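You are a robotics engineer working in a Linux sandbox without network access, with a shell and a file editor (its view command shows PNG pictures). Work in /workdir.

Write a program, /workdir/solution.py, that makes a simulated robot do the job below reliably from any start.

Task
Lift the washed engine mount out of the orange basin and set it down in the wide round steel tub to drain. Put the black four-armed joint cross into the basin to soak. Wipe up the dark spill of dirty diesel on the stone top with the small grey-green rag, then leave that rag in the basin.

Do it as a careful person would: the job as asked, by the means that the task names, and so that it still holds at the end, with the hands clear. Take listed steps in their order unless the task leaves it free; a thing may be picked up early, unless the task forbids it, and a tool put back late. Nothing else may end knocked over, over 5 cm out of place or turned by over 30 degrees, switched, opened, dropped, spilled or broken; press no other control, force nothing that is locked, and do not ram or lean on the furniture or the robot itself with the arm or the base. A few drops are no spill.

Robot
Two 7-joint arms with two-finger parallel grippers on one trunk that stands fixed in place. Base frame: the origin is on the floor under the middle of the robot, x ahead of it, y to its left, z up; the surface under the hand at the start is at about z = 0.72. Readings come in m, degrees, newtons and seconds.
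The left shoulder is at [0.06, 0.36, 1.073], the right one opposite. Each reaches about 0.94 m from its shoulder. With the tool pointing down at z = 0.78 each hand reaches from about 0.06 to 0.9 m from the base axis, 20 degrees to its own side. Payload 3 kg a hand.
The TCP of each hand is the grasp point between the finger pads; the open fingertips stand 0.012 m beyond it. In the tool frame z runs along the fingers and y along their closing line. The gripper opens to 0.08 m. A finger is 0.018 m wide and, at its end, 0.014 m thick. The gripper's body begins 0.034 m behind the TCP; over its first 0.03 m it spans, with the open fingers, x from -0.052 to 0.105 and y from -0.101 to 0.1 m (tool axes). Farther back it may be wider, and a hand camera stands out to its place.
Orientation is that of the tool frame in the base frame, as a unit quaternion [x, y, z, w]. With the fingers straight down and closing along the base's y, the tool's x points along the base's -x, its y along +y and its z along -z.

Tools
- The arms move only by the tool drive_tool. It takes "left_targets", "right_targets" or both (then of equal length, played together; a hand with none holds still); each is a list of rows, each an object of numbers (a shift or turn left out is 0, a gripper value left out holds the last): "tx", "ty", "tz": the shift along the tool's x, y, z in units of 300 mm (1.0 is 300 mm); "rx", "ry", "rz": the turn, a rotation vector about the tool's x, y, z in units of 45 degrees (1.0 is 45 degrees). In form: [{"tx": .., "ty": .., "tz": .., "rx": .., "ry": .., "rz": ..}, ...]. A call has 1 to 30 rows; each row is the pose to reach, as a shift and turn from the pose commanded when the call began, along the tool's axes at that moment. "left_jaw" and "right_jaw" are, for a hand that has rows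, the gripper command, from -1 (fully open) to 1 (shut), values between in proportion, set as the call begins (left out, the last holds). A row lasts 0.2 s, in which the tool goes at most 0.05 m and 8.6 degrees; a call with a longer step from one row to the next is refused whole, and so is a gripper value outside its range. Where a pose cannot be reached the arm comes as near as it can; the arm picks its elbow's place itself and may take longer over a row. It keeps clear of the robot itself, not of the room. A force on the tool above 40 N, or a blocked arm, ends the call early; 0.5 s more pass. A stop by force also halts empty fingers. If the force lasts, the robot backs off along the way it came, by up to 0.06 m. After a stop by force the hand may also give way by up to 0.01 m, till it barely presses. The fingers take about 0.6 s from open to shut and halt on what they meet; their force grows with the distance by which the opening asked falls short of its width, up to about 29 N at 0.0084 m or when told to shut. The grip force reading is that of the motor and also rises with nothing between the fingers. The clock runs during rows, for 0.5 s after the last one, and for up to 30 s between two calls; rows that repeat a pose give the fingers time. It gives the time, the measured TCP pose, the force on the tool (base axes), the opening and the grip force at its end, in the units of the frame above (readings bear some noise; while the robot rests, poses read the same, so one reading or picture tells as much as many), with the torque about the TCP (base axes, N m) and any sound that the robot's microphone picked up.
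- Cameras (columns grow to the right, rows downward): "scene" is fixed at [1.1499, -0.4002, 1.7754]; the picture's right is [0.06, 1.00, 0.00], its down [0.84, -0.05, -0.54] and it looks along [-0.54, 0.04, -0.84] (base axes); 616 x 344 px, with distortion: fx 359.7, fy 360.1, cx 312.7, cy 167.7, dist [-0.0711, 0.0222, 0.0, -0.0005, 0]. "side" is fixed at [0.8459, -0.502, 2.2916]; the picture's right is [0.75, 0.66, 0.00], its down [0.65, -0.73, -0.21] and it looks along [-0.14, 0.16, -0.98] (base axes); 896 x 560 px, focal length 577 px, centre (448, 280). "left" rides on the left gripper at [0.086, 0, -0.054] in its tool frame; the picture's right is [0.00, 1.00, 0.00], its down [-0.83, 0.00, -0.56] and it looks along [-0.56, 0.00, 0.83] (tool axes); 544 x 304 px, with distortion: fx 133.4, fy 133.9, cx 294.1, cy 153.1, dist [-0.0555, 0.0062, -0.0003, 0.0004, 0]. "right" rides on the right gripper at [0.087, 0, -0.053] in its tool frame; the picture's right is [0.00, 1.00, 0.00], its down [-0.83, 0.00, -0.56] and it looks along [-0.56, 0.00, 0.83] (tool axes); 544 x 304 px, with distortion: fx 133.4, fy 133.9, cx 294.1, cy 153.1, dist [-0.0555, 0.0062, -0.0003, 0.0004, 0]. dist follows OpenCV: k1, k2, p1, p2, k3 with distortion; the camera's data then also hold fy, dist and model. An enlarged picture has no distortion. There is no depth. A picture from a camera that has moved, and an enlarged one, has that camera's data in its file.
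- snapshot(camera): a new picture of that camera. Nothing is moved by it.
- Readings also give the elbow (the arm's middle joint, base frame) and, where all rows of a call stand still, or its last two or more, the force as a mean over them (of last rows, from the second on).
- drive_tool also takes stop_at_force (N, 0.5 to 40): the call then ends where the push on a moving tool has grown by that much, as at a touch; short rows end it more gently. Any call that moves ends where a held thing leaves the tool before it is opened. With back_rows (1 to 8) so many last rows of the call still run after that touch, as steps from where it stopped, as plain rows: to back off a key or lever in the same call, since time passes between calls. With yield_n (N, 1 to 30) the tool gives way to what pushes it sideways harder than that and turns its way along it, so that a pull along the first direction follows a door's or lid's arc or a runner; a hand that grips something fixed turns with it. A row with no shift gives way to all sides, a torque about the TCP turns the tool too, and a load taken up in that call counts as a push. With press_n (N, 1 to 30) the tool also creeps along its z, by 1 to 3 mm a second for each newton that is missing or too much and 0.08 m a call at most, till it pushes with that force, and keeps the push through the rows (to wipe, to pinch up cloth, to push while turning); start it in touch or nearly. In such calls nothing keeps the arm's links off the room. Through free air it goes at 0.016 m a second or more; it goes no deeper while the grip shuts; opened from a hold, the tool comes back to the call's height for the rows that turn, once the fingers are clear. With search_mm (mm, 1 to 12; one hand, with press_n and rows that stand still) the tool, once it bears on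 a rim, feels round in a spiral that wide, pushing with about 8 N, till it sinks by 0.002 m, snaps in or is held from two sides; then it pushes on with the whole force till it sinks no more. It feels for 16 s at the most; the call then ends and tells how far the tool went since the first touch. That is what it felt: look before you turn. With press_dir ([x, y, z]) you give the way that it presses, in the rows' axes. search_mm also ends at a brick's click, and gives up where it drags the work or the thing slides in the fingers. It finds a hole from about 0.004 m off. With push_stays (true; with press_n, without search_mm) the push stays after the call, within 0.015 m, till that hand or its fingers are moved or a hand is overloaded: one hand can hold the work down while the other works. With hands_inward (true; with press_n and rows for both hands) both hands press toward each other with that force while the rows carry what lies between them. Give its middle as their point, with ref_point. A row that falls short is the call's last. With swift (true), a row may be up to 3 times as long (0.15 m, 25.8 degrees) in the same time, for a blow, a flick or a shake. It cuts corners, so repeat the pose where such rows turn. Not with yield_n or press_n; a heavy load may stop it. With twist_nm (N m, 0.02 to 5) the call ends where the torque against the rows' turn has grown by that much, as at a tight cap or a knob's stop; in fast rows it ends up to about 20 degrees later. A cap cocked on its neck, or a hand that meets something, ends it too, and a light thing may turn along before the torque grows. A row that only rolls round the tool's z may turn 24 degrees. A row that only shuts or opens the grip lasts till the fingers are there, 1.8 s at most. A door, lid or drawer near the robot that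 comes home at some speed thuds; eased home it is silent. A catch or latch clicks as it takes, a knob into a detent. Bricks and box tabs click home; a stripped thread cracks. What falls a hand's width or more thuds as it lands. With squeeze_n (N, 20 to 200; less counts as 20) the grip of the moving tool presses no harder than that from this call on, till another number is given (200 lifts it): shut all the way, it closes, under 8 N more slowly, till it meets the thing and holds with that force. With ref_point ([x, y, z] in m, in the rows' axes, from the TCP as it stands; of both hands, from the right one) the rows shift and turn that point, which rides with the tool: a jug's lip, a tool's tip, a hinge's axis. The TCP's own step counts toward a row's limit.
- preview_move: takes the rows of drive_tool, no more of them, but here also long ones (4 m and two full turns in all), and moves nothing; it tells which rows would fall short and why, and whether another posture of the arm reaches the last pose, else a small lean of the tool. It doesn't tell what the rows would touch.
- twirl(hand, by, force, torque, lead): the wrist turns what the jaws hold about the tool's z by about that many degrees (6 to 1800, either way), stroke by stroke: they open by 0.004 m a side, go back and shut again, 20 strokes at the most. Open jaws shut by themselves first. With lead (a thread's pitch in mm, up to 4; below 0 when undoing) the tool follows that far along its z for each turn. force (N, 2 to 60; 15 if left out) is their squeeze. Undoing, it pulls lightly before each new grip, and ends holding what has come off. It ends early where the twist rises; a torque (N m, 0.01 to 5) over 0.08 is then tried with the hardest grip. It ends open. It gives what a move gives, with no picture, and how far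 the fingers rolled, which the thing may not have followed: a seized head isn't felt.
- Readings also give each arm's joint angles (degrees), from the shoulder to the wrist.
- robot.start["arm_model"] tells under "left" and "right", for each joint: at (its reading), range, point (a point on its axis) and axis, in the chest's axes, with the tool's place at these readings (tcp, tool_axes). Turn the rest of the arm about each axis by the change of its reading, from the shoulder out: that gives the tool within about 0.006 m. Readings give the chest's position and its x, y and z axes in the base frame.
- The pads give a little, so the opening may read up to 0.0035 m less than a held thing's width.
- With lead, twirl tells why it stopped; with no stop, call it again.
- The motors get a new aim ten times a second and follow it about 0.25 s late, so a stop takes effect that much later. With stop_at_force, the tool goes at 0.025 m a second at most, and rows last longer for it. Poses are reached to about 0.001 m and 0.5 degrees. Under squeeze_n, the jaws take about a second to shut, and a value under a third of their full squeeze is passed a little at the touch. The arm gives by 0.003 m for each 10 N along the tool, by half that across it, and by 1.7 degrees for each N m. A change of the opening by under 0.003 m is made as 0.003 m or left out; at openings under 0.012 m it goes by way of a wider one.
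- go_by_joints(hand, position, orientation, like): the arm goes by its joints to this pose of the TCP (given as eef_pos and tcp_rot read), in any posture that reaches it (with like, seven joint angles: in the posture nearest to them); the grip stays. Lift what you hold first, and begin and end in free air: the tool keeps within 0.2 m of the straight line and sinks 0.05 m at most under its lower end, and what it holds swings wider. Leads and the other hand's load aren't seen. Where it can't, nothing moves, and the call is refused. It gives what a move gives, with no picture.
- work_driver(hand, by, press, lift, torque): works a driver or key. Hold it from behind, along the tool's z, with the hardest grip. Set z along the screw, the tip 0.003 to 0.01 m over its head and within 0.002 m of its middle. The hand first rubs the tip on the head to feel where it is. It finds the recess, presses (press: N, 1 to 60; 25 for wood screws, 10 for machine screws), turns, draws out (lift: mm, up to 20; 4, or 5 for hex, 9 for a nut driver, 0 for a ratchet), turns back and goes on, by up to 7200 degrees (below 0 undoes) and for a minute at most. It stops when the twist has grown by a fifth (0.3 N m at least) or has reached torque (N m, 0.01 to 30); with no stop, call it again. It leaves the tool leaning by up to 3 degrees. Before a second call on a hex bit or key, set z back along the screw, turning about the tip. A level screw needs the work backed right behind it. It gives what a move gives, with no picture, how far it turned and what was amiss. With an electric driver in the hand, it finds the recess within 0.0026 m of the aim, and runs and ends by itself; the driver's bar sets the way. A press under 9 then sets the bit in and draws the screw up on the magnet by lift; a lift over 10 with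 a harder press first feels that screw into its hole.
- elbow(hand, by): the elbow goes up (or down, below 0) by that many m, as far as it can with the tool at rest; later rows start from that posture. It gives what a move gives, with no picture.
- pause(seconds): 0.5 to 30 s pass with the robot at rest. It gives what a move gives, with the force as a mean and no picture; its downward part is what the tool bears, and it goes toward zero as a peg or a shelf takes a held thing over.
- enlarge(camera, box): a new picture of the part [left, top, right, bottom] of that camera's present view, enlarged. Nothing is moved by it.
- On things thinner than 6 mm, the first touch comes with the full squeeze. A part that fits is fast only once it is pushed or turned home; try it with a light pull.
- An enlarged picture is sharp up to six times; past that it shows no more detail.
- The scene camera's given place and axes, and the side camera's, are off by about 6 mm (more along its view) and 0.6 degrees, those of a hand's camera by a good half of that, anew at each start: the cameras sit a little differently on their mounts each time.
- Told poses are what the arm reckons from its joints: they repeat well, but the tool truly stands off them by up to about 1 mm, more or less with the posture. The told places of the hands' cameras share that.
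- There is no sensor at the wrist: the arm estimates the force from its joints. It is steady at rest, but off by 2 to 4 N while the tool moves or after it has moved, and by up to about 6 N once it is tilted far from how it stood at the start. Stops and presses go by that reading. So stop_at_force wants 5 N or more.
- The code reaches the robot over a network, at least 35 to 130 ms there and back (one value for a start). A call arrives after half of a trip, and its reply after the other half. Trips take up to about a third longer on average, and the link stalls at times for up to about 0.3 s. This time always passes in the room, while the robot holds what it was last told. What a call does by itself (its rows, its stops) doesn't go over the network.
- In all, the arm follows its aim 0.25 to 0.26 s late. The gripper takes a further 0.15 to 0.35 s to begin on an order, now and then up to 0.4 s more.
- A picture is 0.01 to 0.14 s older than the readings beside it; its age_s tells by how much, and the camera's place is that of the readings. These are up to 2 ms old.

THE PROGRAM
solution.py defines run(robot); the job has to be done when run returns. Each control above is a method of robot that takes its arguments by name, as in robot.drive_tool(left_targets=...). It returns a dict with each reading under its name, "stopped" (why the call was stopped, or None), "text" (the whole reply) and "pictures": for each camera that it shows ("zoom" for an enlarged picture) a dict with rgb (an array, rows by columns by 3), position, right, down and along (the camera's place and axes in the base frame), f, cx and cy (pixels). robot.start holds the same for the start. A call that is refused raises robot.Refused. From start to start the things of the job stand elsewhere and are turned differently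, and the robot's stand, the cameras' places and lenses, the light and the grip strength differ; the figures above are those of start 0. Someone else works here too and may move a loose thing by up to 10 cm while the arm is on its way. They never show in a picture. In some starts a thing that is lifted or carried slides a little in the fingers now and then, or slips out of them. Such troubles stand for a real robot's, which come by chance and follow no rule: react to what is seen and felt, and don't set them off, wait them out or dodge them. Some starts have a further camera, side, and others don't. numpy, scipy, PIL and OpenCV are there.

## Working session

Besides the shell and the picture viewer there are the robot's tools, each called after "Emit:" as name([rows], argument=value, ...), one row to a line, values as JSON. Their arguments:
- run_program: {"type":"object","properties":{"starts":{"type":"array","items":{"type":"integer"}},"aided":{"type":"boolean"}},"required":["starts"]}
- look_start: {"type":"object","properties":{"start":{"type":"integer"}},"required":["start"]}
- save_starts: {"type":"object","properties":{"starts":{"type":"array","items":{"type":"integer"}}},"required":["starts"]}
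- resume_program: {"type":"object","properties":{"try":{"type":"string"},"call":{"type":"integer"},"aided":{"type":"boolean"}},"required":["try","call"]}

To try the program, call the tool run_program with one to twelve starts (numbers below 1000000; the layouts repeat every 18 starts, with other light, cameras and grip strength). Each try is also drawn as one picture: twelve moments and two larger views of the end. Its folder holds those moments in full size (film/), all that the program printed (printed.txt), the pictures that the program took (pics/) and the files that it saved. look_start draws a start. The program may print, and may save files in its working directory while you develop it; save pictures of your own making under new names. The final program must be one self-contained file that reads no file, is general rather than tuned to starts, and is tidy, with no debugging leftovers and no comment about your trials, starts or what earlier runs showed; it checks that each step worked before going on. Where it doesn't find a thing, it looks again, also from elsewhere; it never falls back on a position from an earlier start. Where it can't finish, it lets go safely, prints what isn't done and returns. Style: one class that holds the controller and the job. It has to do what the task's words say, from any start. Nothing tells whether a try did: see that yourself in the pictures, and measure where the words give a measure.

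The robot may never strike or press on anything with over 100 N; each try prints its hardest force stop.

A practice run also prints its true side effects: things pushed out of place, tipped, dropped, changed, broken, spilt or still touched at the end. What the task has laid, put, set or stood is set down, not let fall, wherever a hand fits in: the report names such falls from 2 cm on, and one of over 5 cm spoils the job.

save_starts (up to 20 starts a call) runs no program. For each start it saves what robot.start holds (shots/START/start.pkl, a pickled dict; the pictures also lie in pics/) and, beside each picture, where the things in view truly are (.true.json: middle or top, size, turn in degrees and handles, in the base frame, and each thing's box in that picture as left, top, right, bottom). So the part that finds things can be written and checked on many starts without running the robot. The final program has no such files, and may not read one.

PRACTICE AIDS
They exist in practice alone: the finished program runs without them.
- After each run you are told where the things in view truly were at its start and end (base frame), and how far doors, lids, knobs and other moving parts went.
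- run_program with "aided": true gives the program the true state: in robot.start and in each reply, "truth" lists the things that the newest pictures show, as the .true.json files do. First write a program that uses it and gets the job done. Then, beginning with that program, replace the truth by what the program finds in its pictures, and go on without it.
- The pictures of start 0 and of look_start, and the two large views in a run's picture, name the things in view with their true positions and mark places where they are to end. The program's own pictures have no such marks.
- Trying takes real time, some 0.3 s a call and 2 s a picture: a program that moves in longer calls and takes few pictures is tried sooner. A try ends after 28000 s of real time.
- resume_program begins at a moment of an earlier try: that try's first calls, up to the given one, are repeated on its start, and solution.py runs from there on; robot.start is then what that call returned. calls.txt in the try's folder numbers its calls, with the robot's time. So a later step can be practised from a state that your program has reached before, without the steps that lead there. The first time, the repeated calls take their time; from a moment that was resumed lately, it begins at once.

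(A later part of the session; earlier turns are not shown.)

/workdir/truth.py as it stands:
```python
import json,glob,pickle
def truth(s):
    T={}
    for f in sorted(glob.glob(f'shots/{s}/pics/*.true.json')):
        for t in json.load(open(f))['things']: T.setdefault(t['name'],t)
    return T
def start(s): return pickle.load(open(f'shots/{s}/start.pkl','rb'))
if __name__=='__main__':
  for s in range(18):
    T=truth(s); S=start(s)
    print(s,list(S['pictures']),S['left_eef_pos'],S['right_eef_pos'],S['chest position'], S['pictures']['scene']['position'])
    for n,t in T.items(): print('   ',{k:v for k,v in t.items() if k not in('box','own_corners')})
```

View /workdir/v/scene0.png

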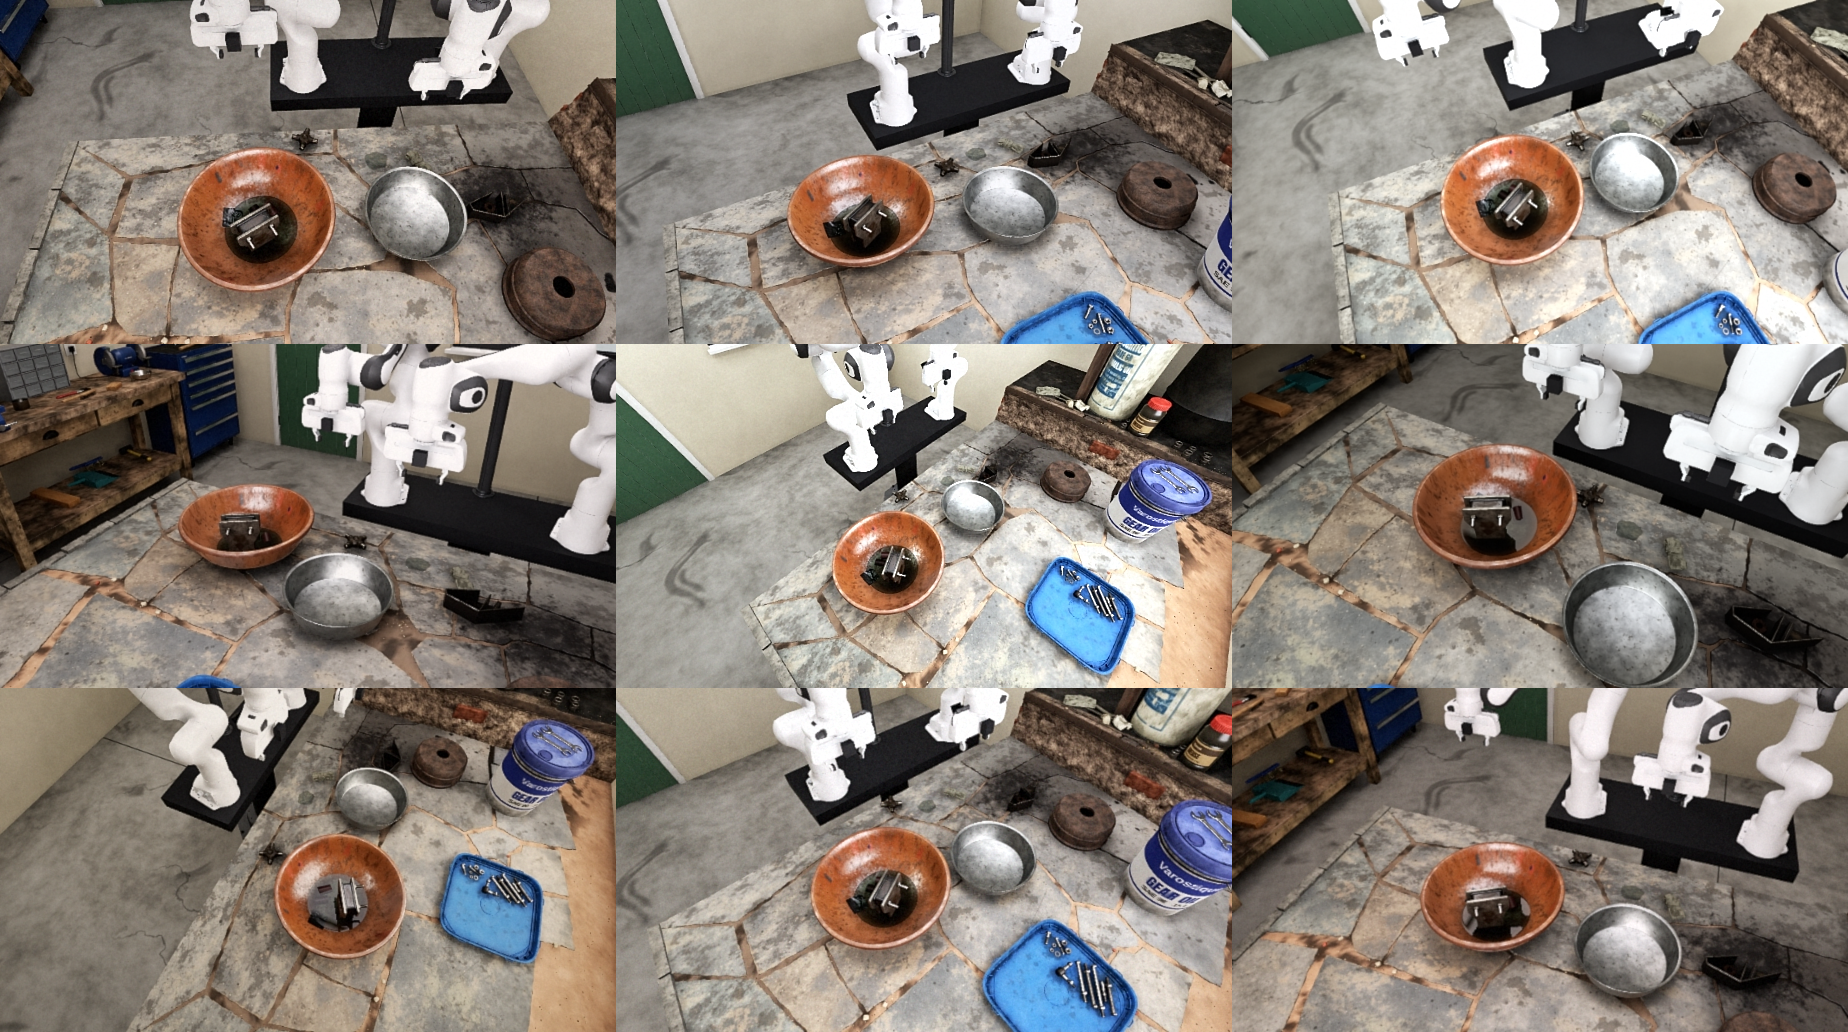

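View /workdir/v/scene1.png

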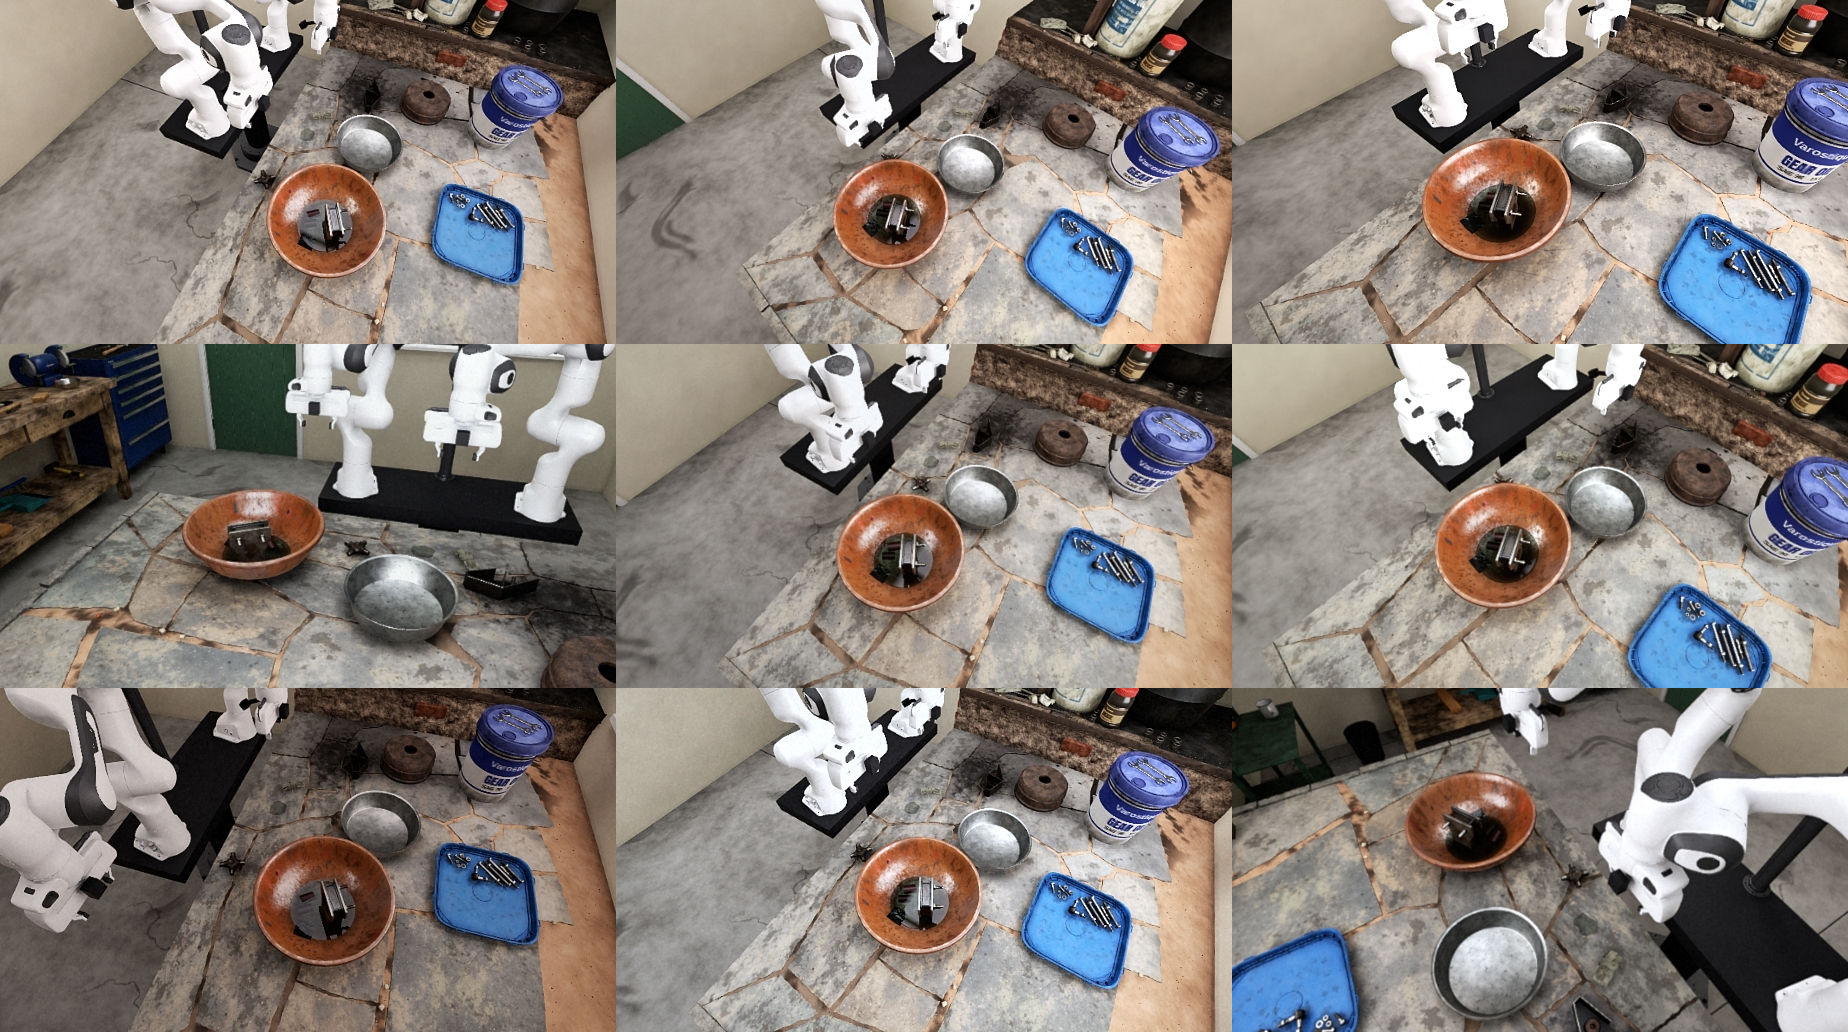

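```bash
cd /workdir; python3 -c "
import cv2,numpy as np
from truth import *
for k in range(2):
    ims=[start(s)['pictures']['side']['rgb'][:,:,::-1].copy() for s in range(9*k,9*k+9)]
    print([i.shape for i in ims])
    ims=[cv2.resize(i,(672,420),interpolation=cv2.INTER_AREA) for i in ims]
    cv2.imwrite(f'v/side{k}.png',np.vstack([np.hstack(ims[3*i:3*i+3]) for i in range(3)]))
ims=[start(s)['pictures']['left']['rgb'][:,:,::-1].copy() for s in range(12)]
cv2.imwrite(f'v/left.png',np.vstack([np.hstack(ims[3*i:3*i+3]) for i in range(4)]))
for s in range(18):
    P=start(s)['pictures']
    print(s,P['side']['position'],P['side']['f'],P['scene']['f'],P['left']['f'],P['right']['f'],P['left']['cx'],P['left']['cy'],P['left']['dist'])
"
```

```text
[(560, 896, 3), (560, 896, 3), (560, 896, 3), (560, 896, 3), (560, 896, 3), (560, 896, 3), (560, 896, 3), (560, 896, 3), (560, 896, 3)]
[(560, 896, 3), (560, 896, 3), (560, 896, 3), (560, 896, 3), (560, 896, 3), (560, 896, 3), (560, 896, 3), (560, 896, 3), (560, 896, 3)]
0 [ 0.8459 -0.502   2.2916] 577.2 359.7 133.4 133.4 294.1 153.1 [-0.0555  0.0062 -0.0003  0.0004  0.    ]
1 [ 0.8746 -0.6874  1.8766] 471.5 440.0 133.4 133.4 294.1 153.1 [-0.0555  0.0062 -0.0003  0.0004  0.    ]
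2 [ 0.5124 -0.5038  1.9572] 642.2 321.9 133.4 133.4 294.1 153.1 [-0.0555  0.0062 -0.0003  0.0004  0.    ]
3 [ 0.6622 -0.7678  1.8849] 465.4 440.0 133.4 133.4 294.1 153.1 [-0.0555  0.0062 -0.0003  0.0004  0.    ]
4 [ 0.9197 -0.308   1.9188] 682.7 243.7 133.4 133.4 294.1 153.1 [-0.0555  0.0062 -0.0003  0.0004  0.    ]
5 [ 0.7316 -0.355   1.8904] 478.8 386.0 133.4 133.4 294.1 153.1 [-0.0555  0.0062 -0.0003  0.0004  0.    ]
6 [ 0.7168 -0.1694  1.9354] 735.1 297.3 133.4 133.4 294.1 153.1 [-0.0555  0.0062 -0.0003  0.0004  0.    ]
7 [ 0.7639 -0.3761  2.2784] 576.3 293.0 133.4 133.4 294.1 153.1 [-0.0555  0.0062 -0.0003  0.0004  0.    ]
8 [ 0.72   -0.1709  1.9527] 518.5 440.0 133.4 133.4 294.1 153.1 [-0.0555  0.0062 -0.0003  0.0004  0.    ]
9 [ 0.9883 -0.5036  2.2647] 718.7 268.2 133.4 133.4 294.1 153.1 [-0.0555  0.0062 -0.0003  0.0004  0.    ]
10 [ 0.3776 -0.2272  1.9381] 542.6 253.0 133.4 133.4 294.1 153.1 [-0.0555  0.0062 -0.0003  0.0004  0.    ]
11 [ 0.2843 -0.1705  1.8629] 482.4 301.2 133.4 133.4 294.1 153.1 [-0.0555  0.0062 -0.0003  0.0004  0.    ]
12 [ 0.739  -0.4253  1.9164] 630.9 440.0 133.4 133.4 294.1 153.1 [-0.0555  0.0062 -0.0003  0.0004  0.    ]
13 [ 0.8492 -0.2042  1.8643] 769.3 273.6 133.4 133.4 294.1 153.1 [-0.0555  0.0062 -0.0003  0.0004  0.    ]
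14 [ 0.3625 -0.277   1.8903] 521.3 291.4 133.4 133.4 294.1 153.1 [-0.0555  0.0062 -0.0003  0.0004  0.    ]
15 [ 0.8552 -0.3833  2.2498] 696.9 309.9 133.4 133.4 294.1 153.1 [-0.0555  0.0062 -0.0003  0.0004  0.    ]
16 [ 0.5723 -0.1058  1.8894] 668.2 271.0 133.4 133.4 294.1 153.1 [-0.0555  0.0062 -0.0003  0.0004  0.    ]
17 [ 0.7513 -0.4337  1.8971] 599.5 338.6 133.4 133.4 294.1 153.1 [-0.0555  0.0062 -0.0003  0.0004  0.    ]
```

View /workdir/v/side0.png

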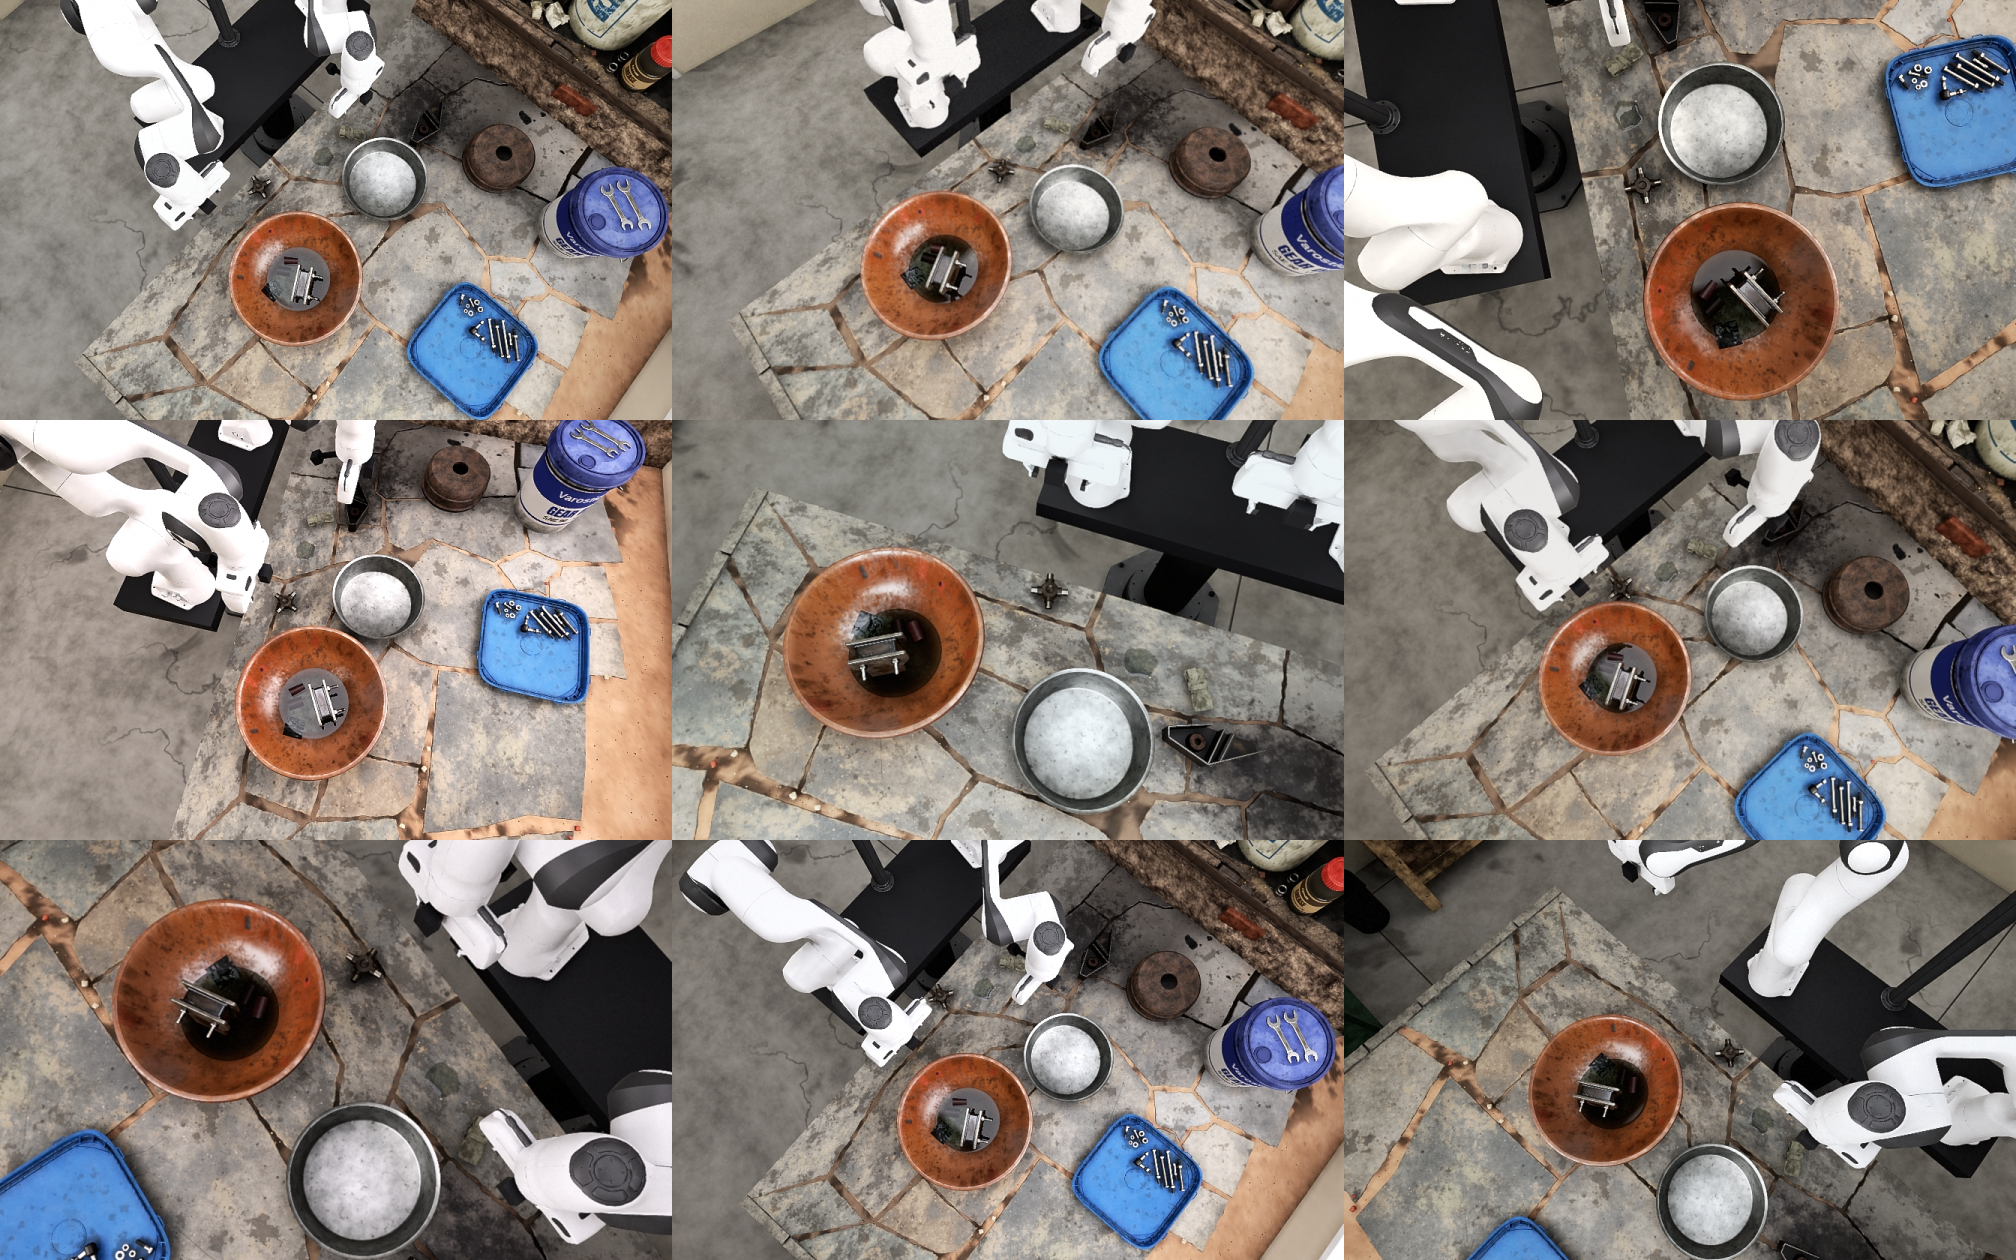

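View /workdir/v/left.png

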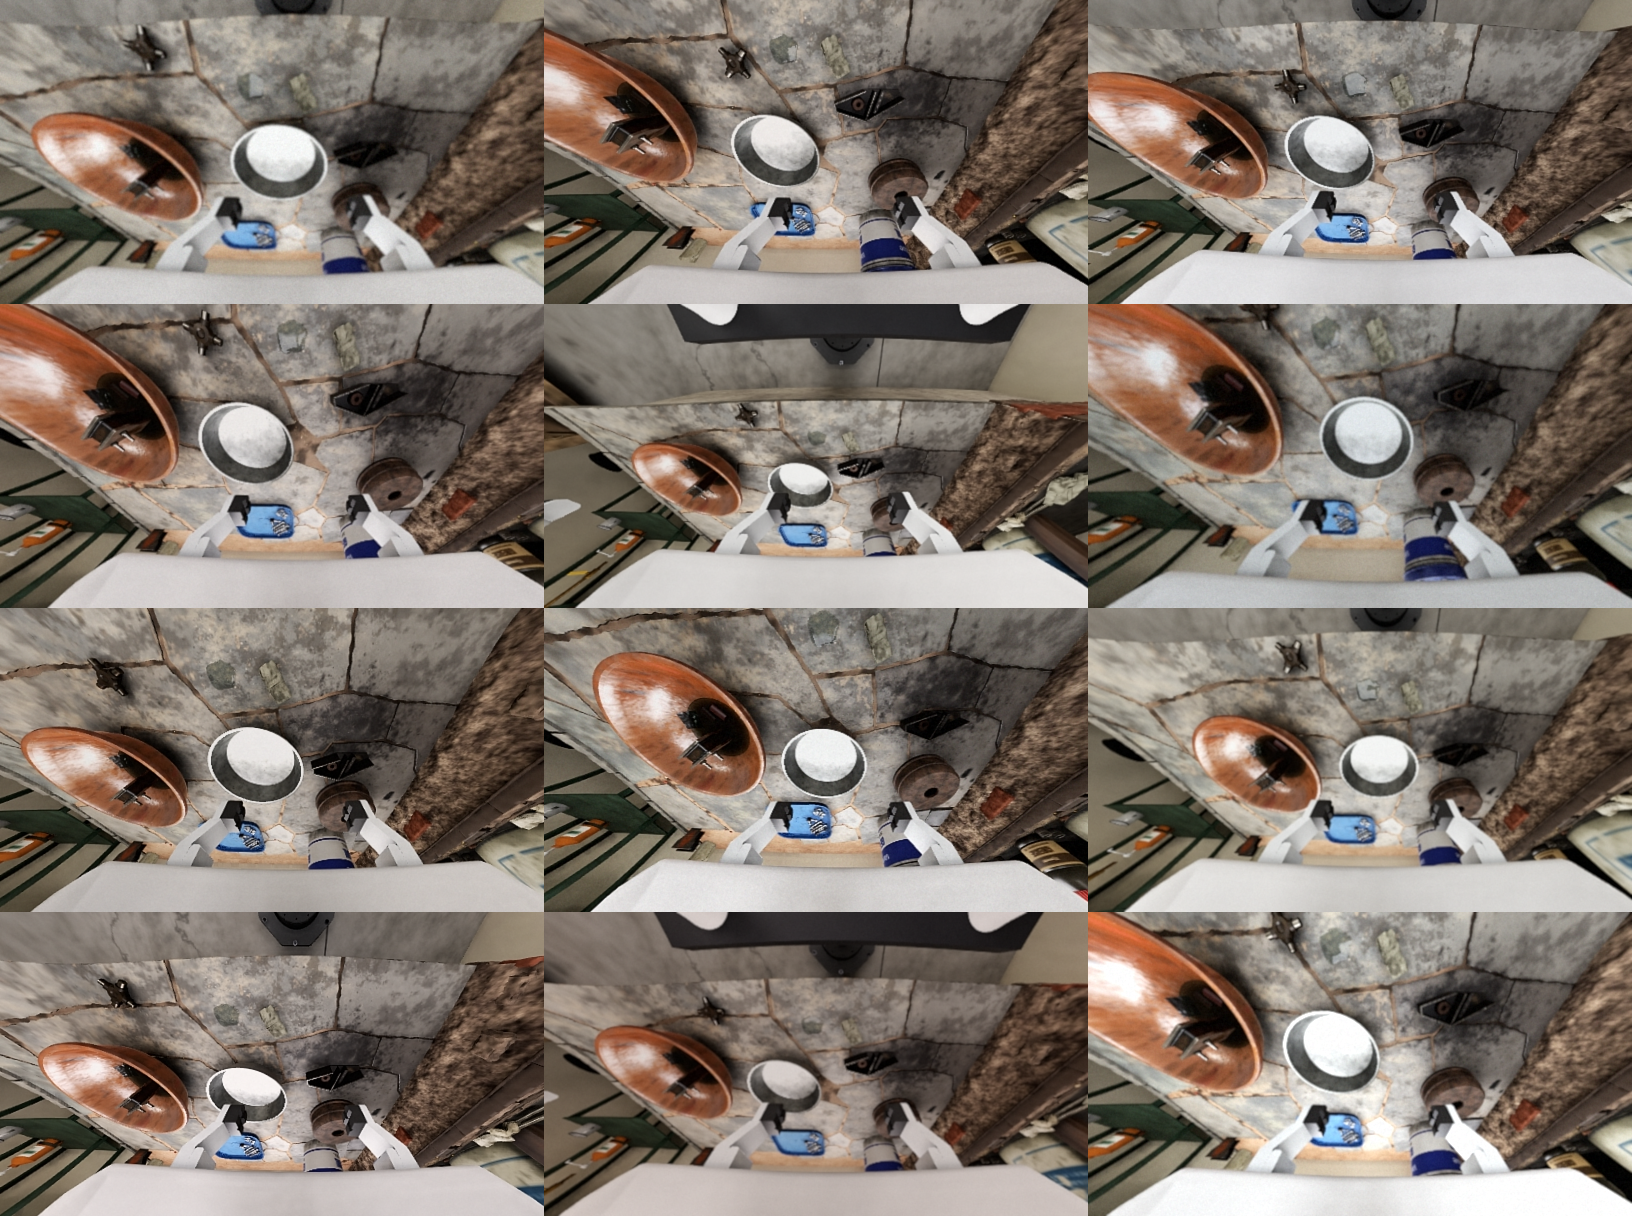

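Emit:
save_starts(starts=[18,19,20,21,22,23,24,25,26,27,28,29,30,31,32,33,34,35,1000,500001])

```text
shots/18: start.pkl, pics/000_scene.true.json, pics/000_right.true.json, pics/000_left.true.json, pics/000_side.true.json
shots/19: start.pkl, pics/000_scene.true.json, pics/000_right.true.json, pics/000_left.true.json, pics/000_side.true.json
shots/20: start.pkl, pics/000_scene.true.json, pics/000_right.true.json, pics/000_left.true.json, pics/000_side.true.json
shots/21: start.pkl, pics/000_scene.true.json, pics/000_right.true.json, pics/000_left.true.json, pics/000_side.true.json
shots/22: start.pkl, pics/000_scene.true.json, pics/000_right.true.json, pics/000_left.true.json, pics/000_side.true.json
shots/23: start.pkl, pics/000_scene.true.json, pics/000_right.true.json, pics/000_left.true.json, pics/000_side.true.json
shots/24: start.pkl, pics/000_scene.true.json, pics/000_right.true.json, pics/000_left.true.json, pics/000_side.true.json
shots/25: start.pkl, pics/000_scene.true.json, pics/000_right.true.json, pics/000_left.true.json, pics/000_side.true.json
shots/26: start.pkl, pics/000_scene.true.json, pics/000_right.true.json, pics/000_left.true.json, pics/000_side.true.json
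shots/27: start.pkl, pics/000_scene.true.json, pics/000_right.true.json, pics/000_left.true.json, pics/000_side.true.json
shots/28: start.pkl, pics/000_scene.true.json, pics/000_right.true.json, pics/000_left.true.json, pics/000_side.true.json
shots/29: start.pkl, pics/000_scene.true.json, pics/000_right.true.json, pics/000_left.true.json, pics/000_side.true.json
shots/30: start.pkl, pics/000_scene.true.json, pics/000_right.true.json, pics/000_left.true.json, pics/000_side.true.json
shots/31: start.pkl, pics/000_scene.true.json, pics/000_right.true.json, pics/000_left.true.json, pics/000_side.true.json
shots/32: start.pkl, pics/000_scene.true.json, pics/000_right.true.json, pics/000_left.true.json, pics/000_side.true.json
shots/33: start.pkl, pics/000_scene.true.json, pics/000_right.true.json, pics/000_left.true.json, pics/000_side.true.json
shots/34: start.pkl, pics/000_scene.true.json, pics/000_right.true.json, pics/000_left.true.json, pics/000_side.true.json
shots/35: start.pkl, pics/000_scene.true.json, pics/000_right.true.json, pics/000_left.true.json, pics/000_side.true.json
shots/1000: start.pkl, pics/000_scene.true.json, pics/000_right.true.json, pics/000_left.true.json, pics/000_side.true.json
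shots/500001: start.pkl, pics/000_scene.true.json, pics/000_right.true.json, pics/000_left.true.json, pics/000_side.true.json
```

```bash
cd /workdir; cat > solution.py <<'E'
import numpy as np, cv2, pickle, time
def proj(c,p):
    d=np.array(p)-c['position']; z=d@c['along']; x=d@c['right']/z; y=d@c['down']/z
    if 'dist' in c:
        k=c['dist']; r=x*x+y*y; s=1+k[0]*r+k[1]*r*r; x*=s; y*=s
    return c['cx']+c['f']*x, c['cy']+c['f']*y, z
def run(robot):
    S=robot.start
    print(S['truth'])
    T={t['name']:t for t in S['truth']} if isinstance(S['truth'],list) else None
    out=[]
    def z(cam,p,r):
        c=S['pictures'][cam]; u,v,d=proj(c,p); h=c['f']*r/d
        try:
            R=robot.enlarge(camera=cam,box=[int(u-h),int(v-h),int(u+h),int(v+h)])
            P=R['pictures']['zoom']; print(cam,R['time'],h,{k:(v if k!='rgb' else v.shape) for k,v in P.items()}); print(R['text'][:300])
        except robot.Refused as e: print('refused',e)
    rag=np.array(T['small rag']['centre'])
    for cam in ['side','scene','left']:
        z(cam,rag+[0,-0.07,0],0.15)
    for cam in ['side','scene','right']:
        z(cam,T['engine mount']['centre'],0.15)
    for cam in ['side','right']:
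        z(cam,T['universal joint cross']['centre'],0.08)
E
```

```text
(no output)
```

Emit:
run_program(starts=[0], aided=true)

```text
start 0: the program crashed; ended at 0 s after 1 calls; force stops 0; side effects: none; picture: runs/003_start0/film.png
truly, at the start (base frame, m): engine mount middle [0.738, -0.517, 0.793], turned 120.0 degrees; catch tub middle [0.688, -0.05, 0.76], turned 4.0 degrees; universal joint cross middle [0.352, -0.368, 0.733], turned 163.0 degrees; wash basin middle [0.691, -0.52, 0.789], turned -90.0 degrees; small rag middle [0.472, 0.025, 0.729], its own corners [[0.439, -0.015, 0.72], [0.441, -0.015, 0.72], [0.44, -0.016, 0.723], [0.44, -0.012, 0.728]], 23% lying open
truly, at the end (base frame, m): engine mount middle [0.738, -0.517, 0.793], turned 120.0 degrees; catch tub middle [0.688, -0.05, 0.76], turned 4.0 degrees; universal joint cross middle [0.352, -0.368, 0.733], turned 163.0 degrees; wash basin middle [0.691, -0.52, 0.789], turned -90.0 degrees; small rag middle [0.472, 0.025, 0.729], its own corners [[0.439, -0.015, 0.72], [0.441, -0.015, 0.72], [0.44, -0.016, 0.723], [0.44, -0.012, 0.728]], 23% lying open
[{'name': 'engine mount', 'centre': [0.738, -0.517, 0.793], 'size': [0.128, 0.138, 0.084], 'yaw': 120.0, 'tilt': 90, 'foot_top_z': [0.724, 0.862]}, {'name': 'catch tub', 'centre': [0.688, -0.05, 0.76], 'size': [0.312, 0.312, 0.081], 'yaw': 4.0, 'tilt': 0, 'foot_top_z': [0.72, 0.801]}, {'name': 'universal joint cross', 'centre': [0.352, -0.368, 0.733], 'size': [0.094, 0.094, 0.026], 'yaw': 163.0, 'tilt': 0, 'foot_top_z': [0.72, 0.746]}, {'name': 'wash basin', 'centre': [0.691, -0.52, 0.789], 'size': [0.445, 0.445, 0.138], 'yaw': -90.0, 'tilt': 0, 'foot_top_z': [0.72, 0.858]}, {'name': 'small rag', 'centre':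 [0.472, 0.025, 0.729], 'corners': [[0.527, 0.028, 0.721], [0.504, 0.071, 0.723], [0.418, 0.023, 0.724], [0.44, -0.016, 0.723]], 'top_z': 0.741, 'own_corners': [[0.439, -0.015, 0.72], [0.441, -0.015, 0.72], [0.44, -0.016, 0.723], [0.44, -0.012, 0.728]], 'lies_open': 0.23}]
Traceback (most recent call last):
  File "solution.py", line 20, in run
    z(cam,rag+[0,-0.07,0],0.15)
    ~^^^^^^^^^^^^^^^^^^^^^^^^^^
  File "solution.py", line 16, in z
    P=R['pictures']['zoom']; print(cam,R['time'],h,{k:(v if k!='rgb' else v.shape) for k,v in P.items()}); print(R['text'][:300])
                                       ~^^^^^^^^
KeyError: 'time'
```

```bash
cd /workdir; sed -i "s/print(cam,R\['time'\],h/print(cam,list(R),h/" solution.py
```

```text
(no output)
```

Emit:
run_program(starts=[0], aided=true)

```text
start 0: the program ran to its end; ended at 1 s after 8 calls; force stops 0; side effects: none; picture: runs/004_start0/film.png
truly, at the start (base frame, m): engine mount middle [0.738, -0.517, 0.793], turned 120.0 degrees; catch tub middle [0.688, -0.05, 0.76], turned 4.0 degrees; universal joint cross middle [0.352, -0.368, 0.733], turned 163.0 degrees; wash basin middle [0.691, -0.52, 0.789], turned -90.0 degrees; small rag middle [0.472, 0.025, 0.729], its own corners [[0.439, -0.015, 0.72], [0.441, -0.015, 0.72], [0.44, -0.016, 0.723], [0.44, -0.012, 0.728]], 23% lying open
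truly, at the end (base frame, m): engine mount middle [0.738, -0.517, 0.793], turned 120.0 degrees; catch tub middle [0.688, -0.05, 0.76], turned 4.0 degrees; universal joint cross middle [0.352, -0.368, 0.733], turned 163.0 degrees; wash basin middle [0.691, -0.52, 0.789], turned -90.0 degrees; small rag middle [0.472, 0.025, 0.729], its own corners [[0.439, -0.015, 0.72], [0.441, -0.015, 0.72], [0.44, -0.016, 0.723], [0.44, -0.012, 0.728]], 23% lying open
'stopped', 'text', '2.72 times; it has an f, cx and cy of its own', 'truth', 'pictures'] 53.59523017986247 {'position': array([ 0.3979, -0.0023,  1.1302]), 'right': array([0.0038, 1.    , 0.0045]), 'down': array([ 0.8271, -0.0057,  0.5621]), 'along': array([ 0.5621,  0.0016, -0.8271]), 'f': 363.4, 'cx': 319.0, 'cy': 320.9, 'age_s': 0.031, 'rgb': (307, 544, 3)}
2.72 times; it has an f, cx and cy of its own
side ['stopped', 'text', '4.75 times; it has an f, cx and cy of its own', 'truth', 'pictures'] 58.63027766542416 {'position': array([ 0.8459, -0.502 ,  2.2916]), 'right': array([0.7502, 0.6612, 0.    ]), 'down': array([ 0.6459, -0.7328, -0.2143]), 'along': array([-0.1417,  0.1607, -0.9768]), 'f': 2739.0, 'cx': 618.8, 'cy': -204.1, 'age_s': 0.031, 'rgb': (560, 896, 3)}
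4.75 times; it has an f, cx and cy of its own
scene ['stopped', 'text', '3.29 times; it has an f, cx and cy of its own', 'truth', 'pictures'] 51.680117210180164 {'position': array([ 1.1499, -0.4002,  1.7754]), 'right': array([0.0649, 0.9979, 0.    ]), 'down': array([ 0.8379, -0.0545, -0.543 ]), 'along': array([-0.5419,  0.0352, -0.8397]), 'f': 1183.1, 'cx': 473.4, 'cy': -47.1, 'age_s': 0.046, 'rgb': (346, 616, 3)}
3.29 times; it has an f, cx and cy of its own
right ['stopped', 'text', '4.47 times; it has an f, cx and cy of its own', 'truth', 'pictures'] 33.68521958554623 {'position': array([ 0.3217, -0.5334,  1.2283]), 'right': array([2.9e-03, 1.0e+00, 1.0e-04]), 'down': array([ 0.8272, -0.0024,  0.5619]), 'along': array([ 0.5619, -0.0016, -0.8272]), 'f': 596.9, 'cx': 256.6, 'cy': 54.1, 'age_s': 0.034, 'rgb': (307, 544, 3)}
4.47 times; it has an f, cx and cy of its own
side ['stopped', 'text', '9.82 times; it has an f, cx and cy of its own', 'truth', 'pictures'] 28.610376078052653 {'position': array([ 0.8459, -0.502 ,  2.2916]), 'right': array([0.7502, 0.6612, 0.    ]), 'down': array([ 0.6459, -0.7328, -0.2143]), 'along': array([-0.1417,  0.1607, -0.9768]), 'f': 5670.3, 'cx': 1445.2, 'cy': 579.6, 'age_s': 0.043, 'rgb': (560, 896, 3)}
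9.82 times; it has an f, cx and cy of its own
right ['stopped', 'text', '5.64 times; it has an f, cx and cy of its own', 'truth', 'pictures'] 25.020556619231396 {'position': array([ 0.3217, -0.5333,  1.2282]), 'right': array([2.8e-03, 1.0e+00, 1.0e-04]), 'down': array([ 0.8272, -0.0024,  0.5619]), 'along': array([ 0.5619, -0.0015, -0.8272]), 'f': 752.3, 'cx': -20.7, 'cy': 608.2, 'age_s': 0.033, 'rgb': (307, 544, 3)}
5.64 times; it has an f, cx and cy of its own
```

```bash
cd /workdir; ls -R runs/004_start0; cat runs/004_start0/calls.txt; python3 -c "
import cv2,glob,numpy as np
fs=sorted(glob.glob('runs/004_start0/pics/*zoom*.png'));print(fs)
ims=[cv2.resize(cv2.imread(f),(896,540),interpolation=cv2.INTER_CUBIC) for f in fs]
cv2.imwrite('v/a.png',np.vstack([np.hstack(ims[0:2]),np.hstack([ims[2],ims[3]])]))
cv2.imwrite('v/b.png',np.vstack([np.hstack(ims[4:6]),np.hstack([ims[6],ims[7]])]))
"
```

```text
runs/004_start0:
calls.txt
film
film.png
pics
printed.txt
solution.py

runs/004_start0/film:
00_0s.png
01_0s.png
02_0s.png
03_0s.png
04_0s.png
05_0s.png
06_1s.png
07_1s.png
08_1s.png
09_1s.png
10_1s.png
11_1s.png

runs/004_start0/pics:
000_left.json
000_left.png
000_right.json
000_right.png
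000_scene.json
000_scene.png
000_side.json
000_side.png
001_zoom.json
001_zoom.png
002_zoom.json
002_zoom.png
003_zoom.json
003_zoom.png
004_zoom.json
004_zoom.png
005_zoom.json
005_zoom.png
006_zoom.json
006_zoom.png
007_zoom.json
007_zoom.png
008_zoom.json
008_zoom.png
1 0.1 s enlarge
2 0.2 s enlarge
3 0.3 s enlarge
4 0.4 s enlarge
5 0.5 s enlarge
6 0.6 s enlarge
7 0.6 s enlarge
8 0.8 s enlarge
['runs/004_start0/pics/001_zoom.png', 'runs/004_start0/pics/002_zoom.png', 'runs/004_start0/pics/003_zoom.png', 'runs/004_start0/pics/004_zoom.png', 'runs/004_start0/pics/005_zoom.png', 'runs/004_start0/pics/006_zoom.png', 'runs/004_start0/pics/007_zoom.png', 'runs/004_start0/pics/008_zoom.png']
```

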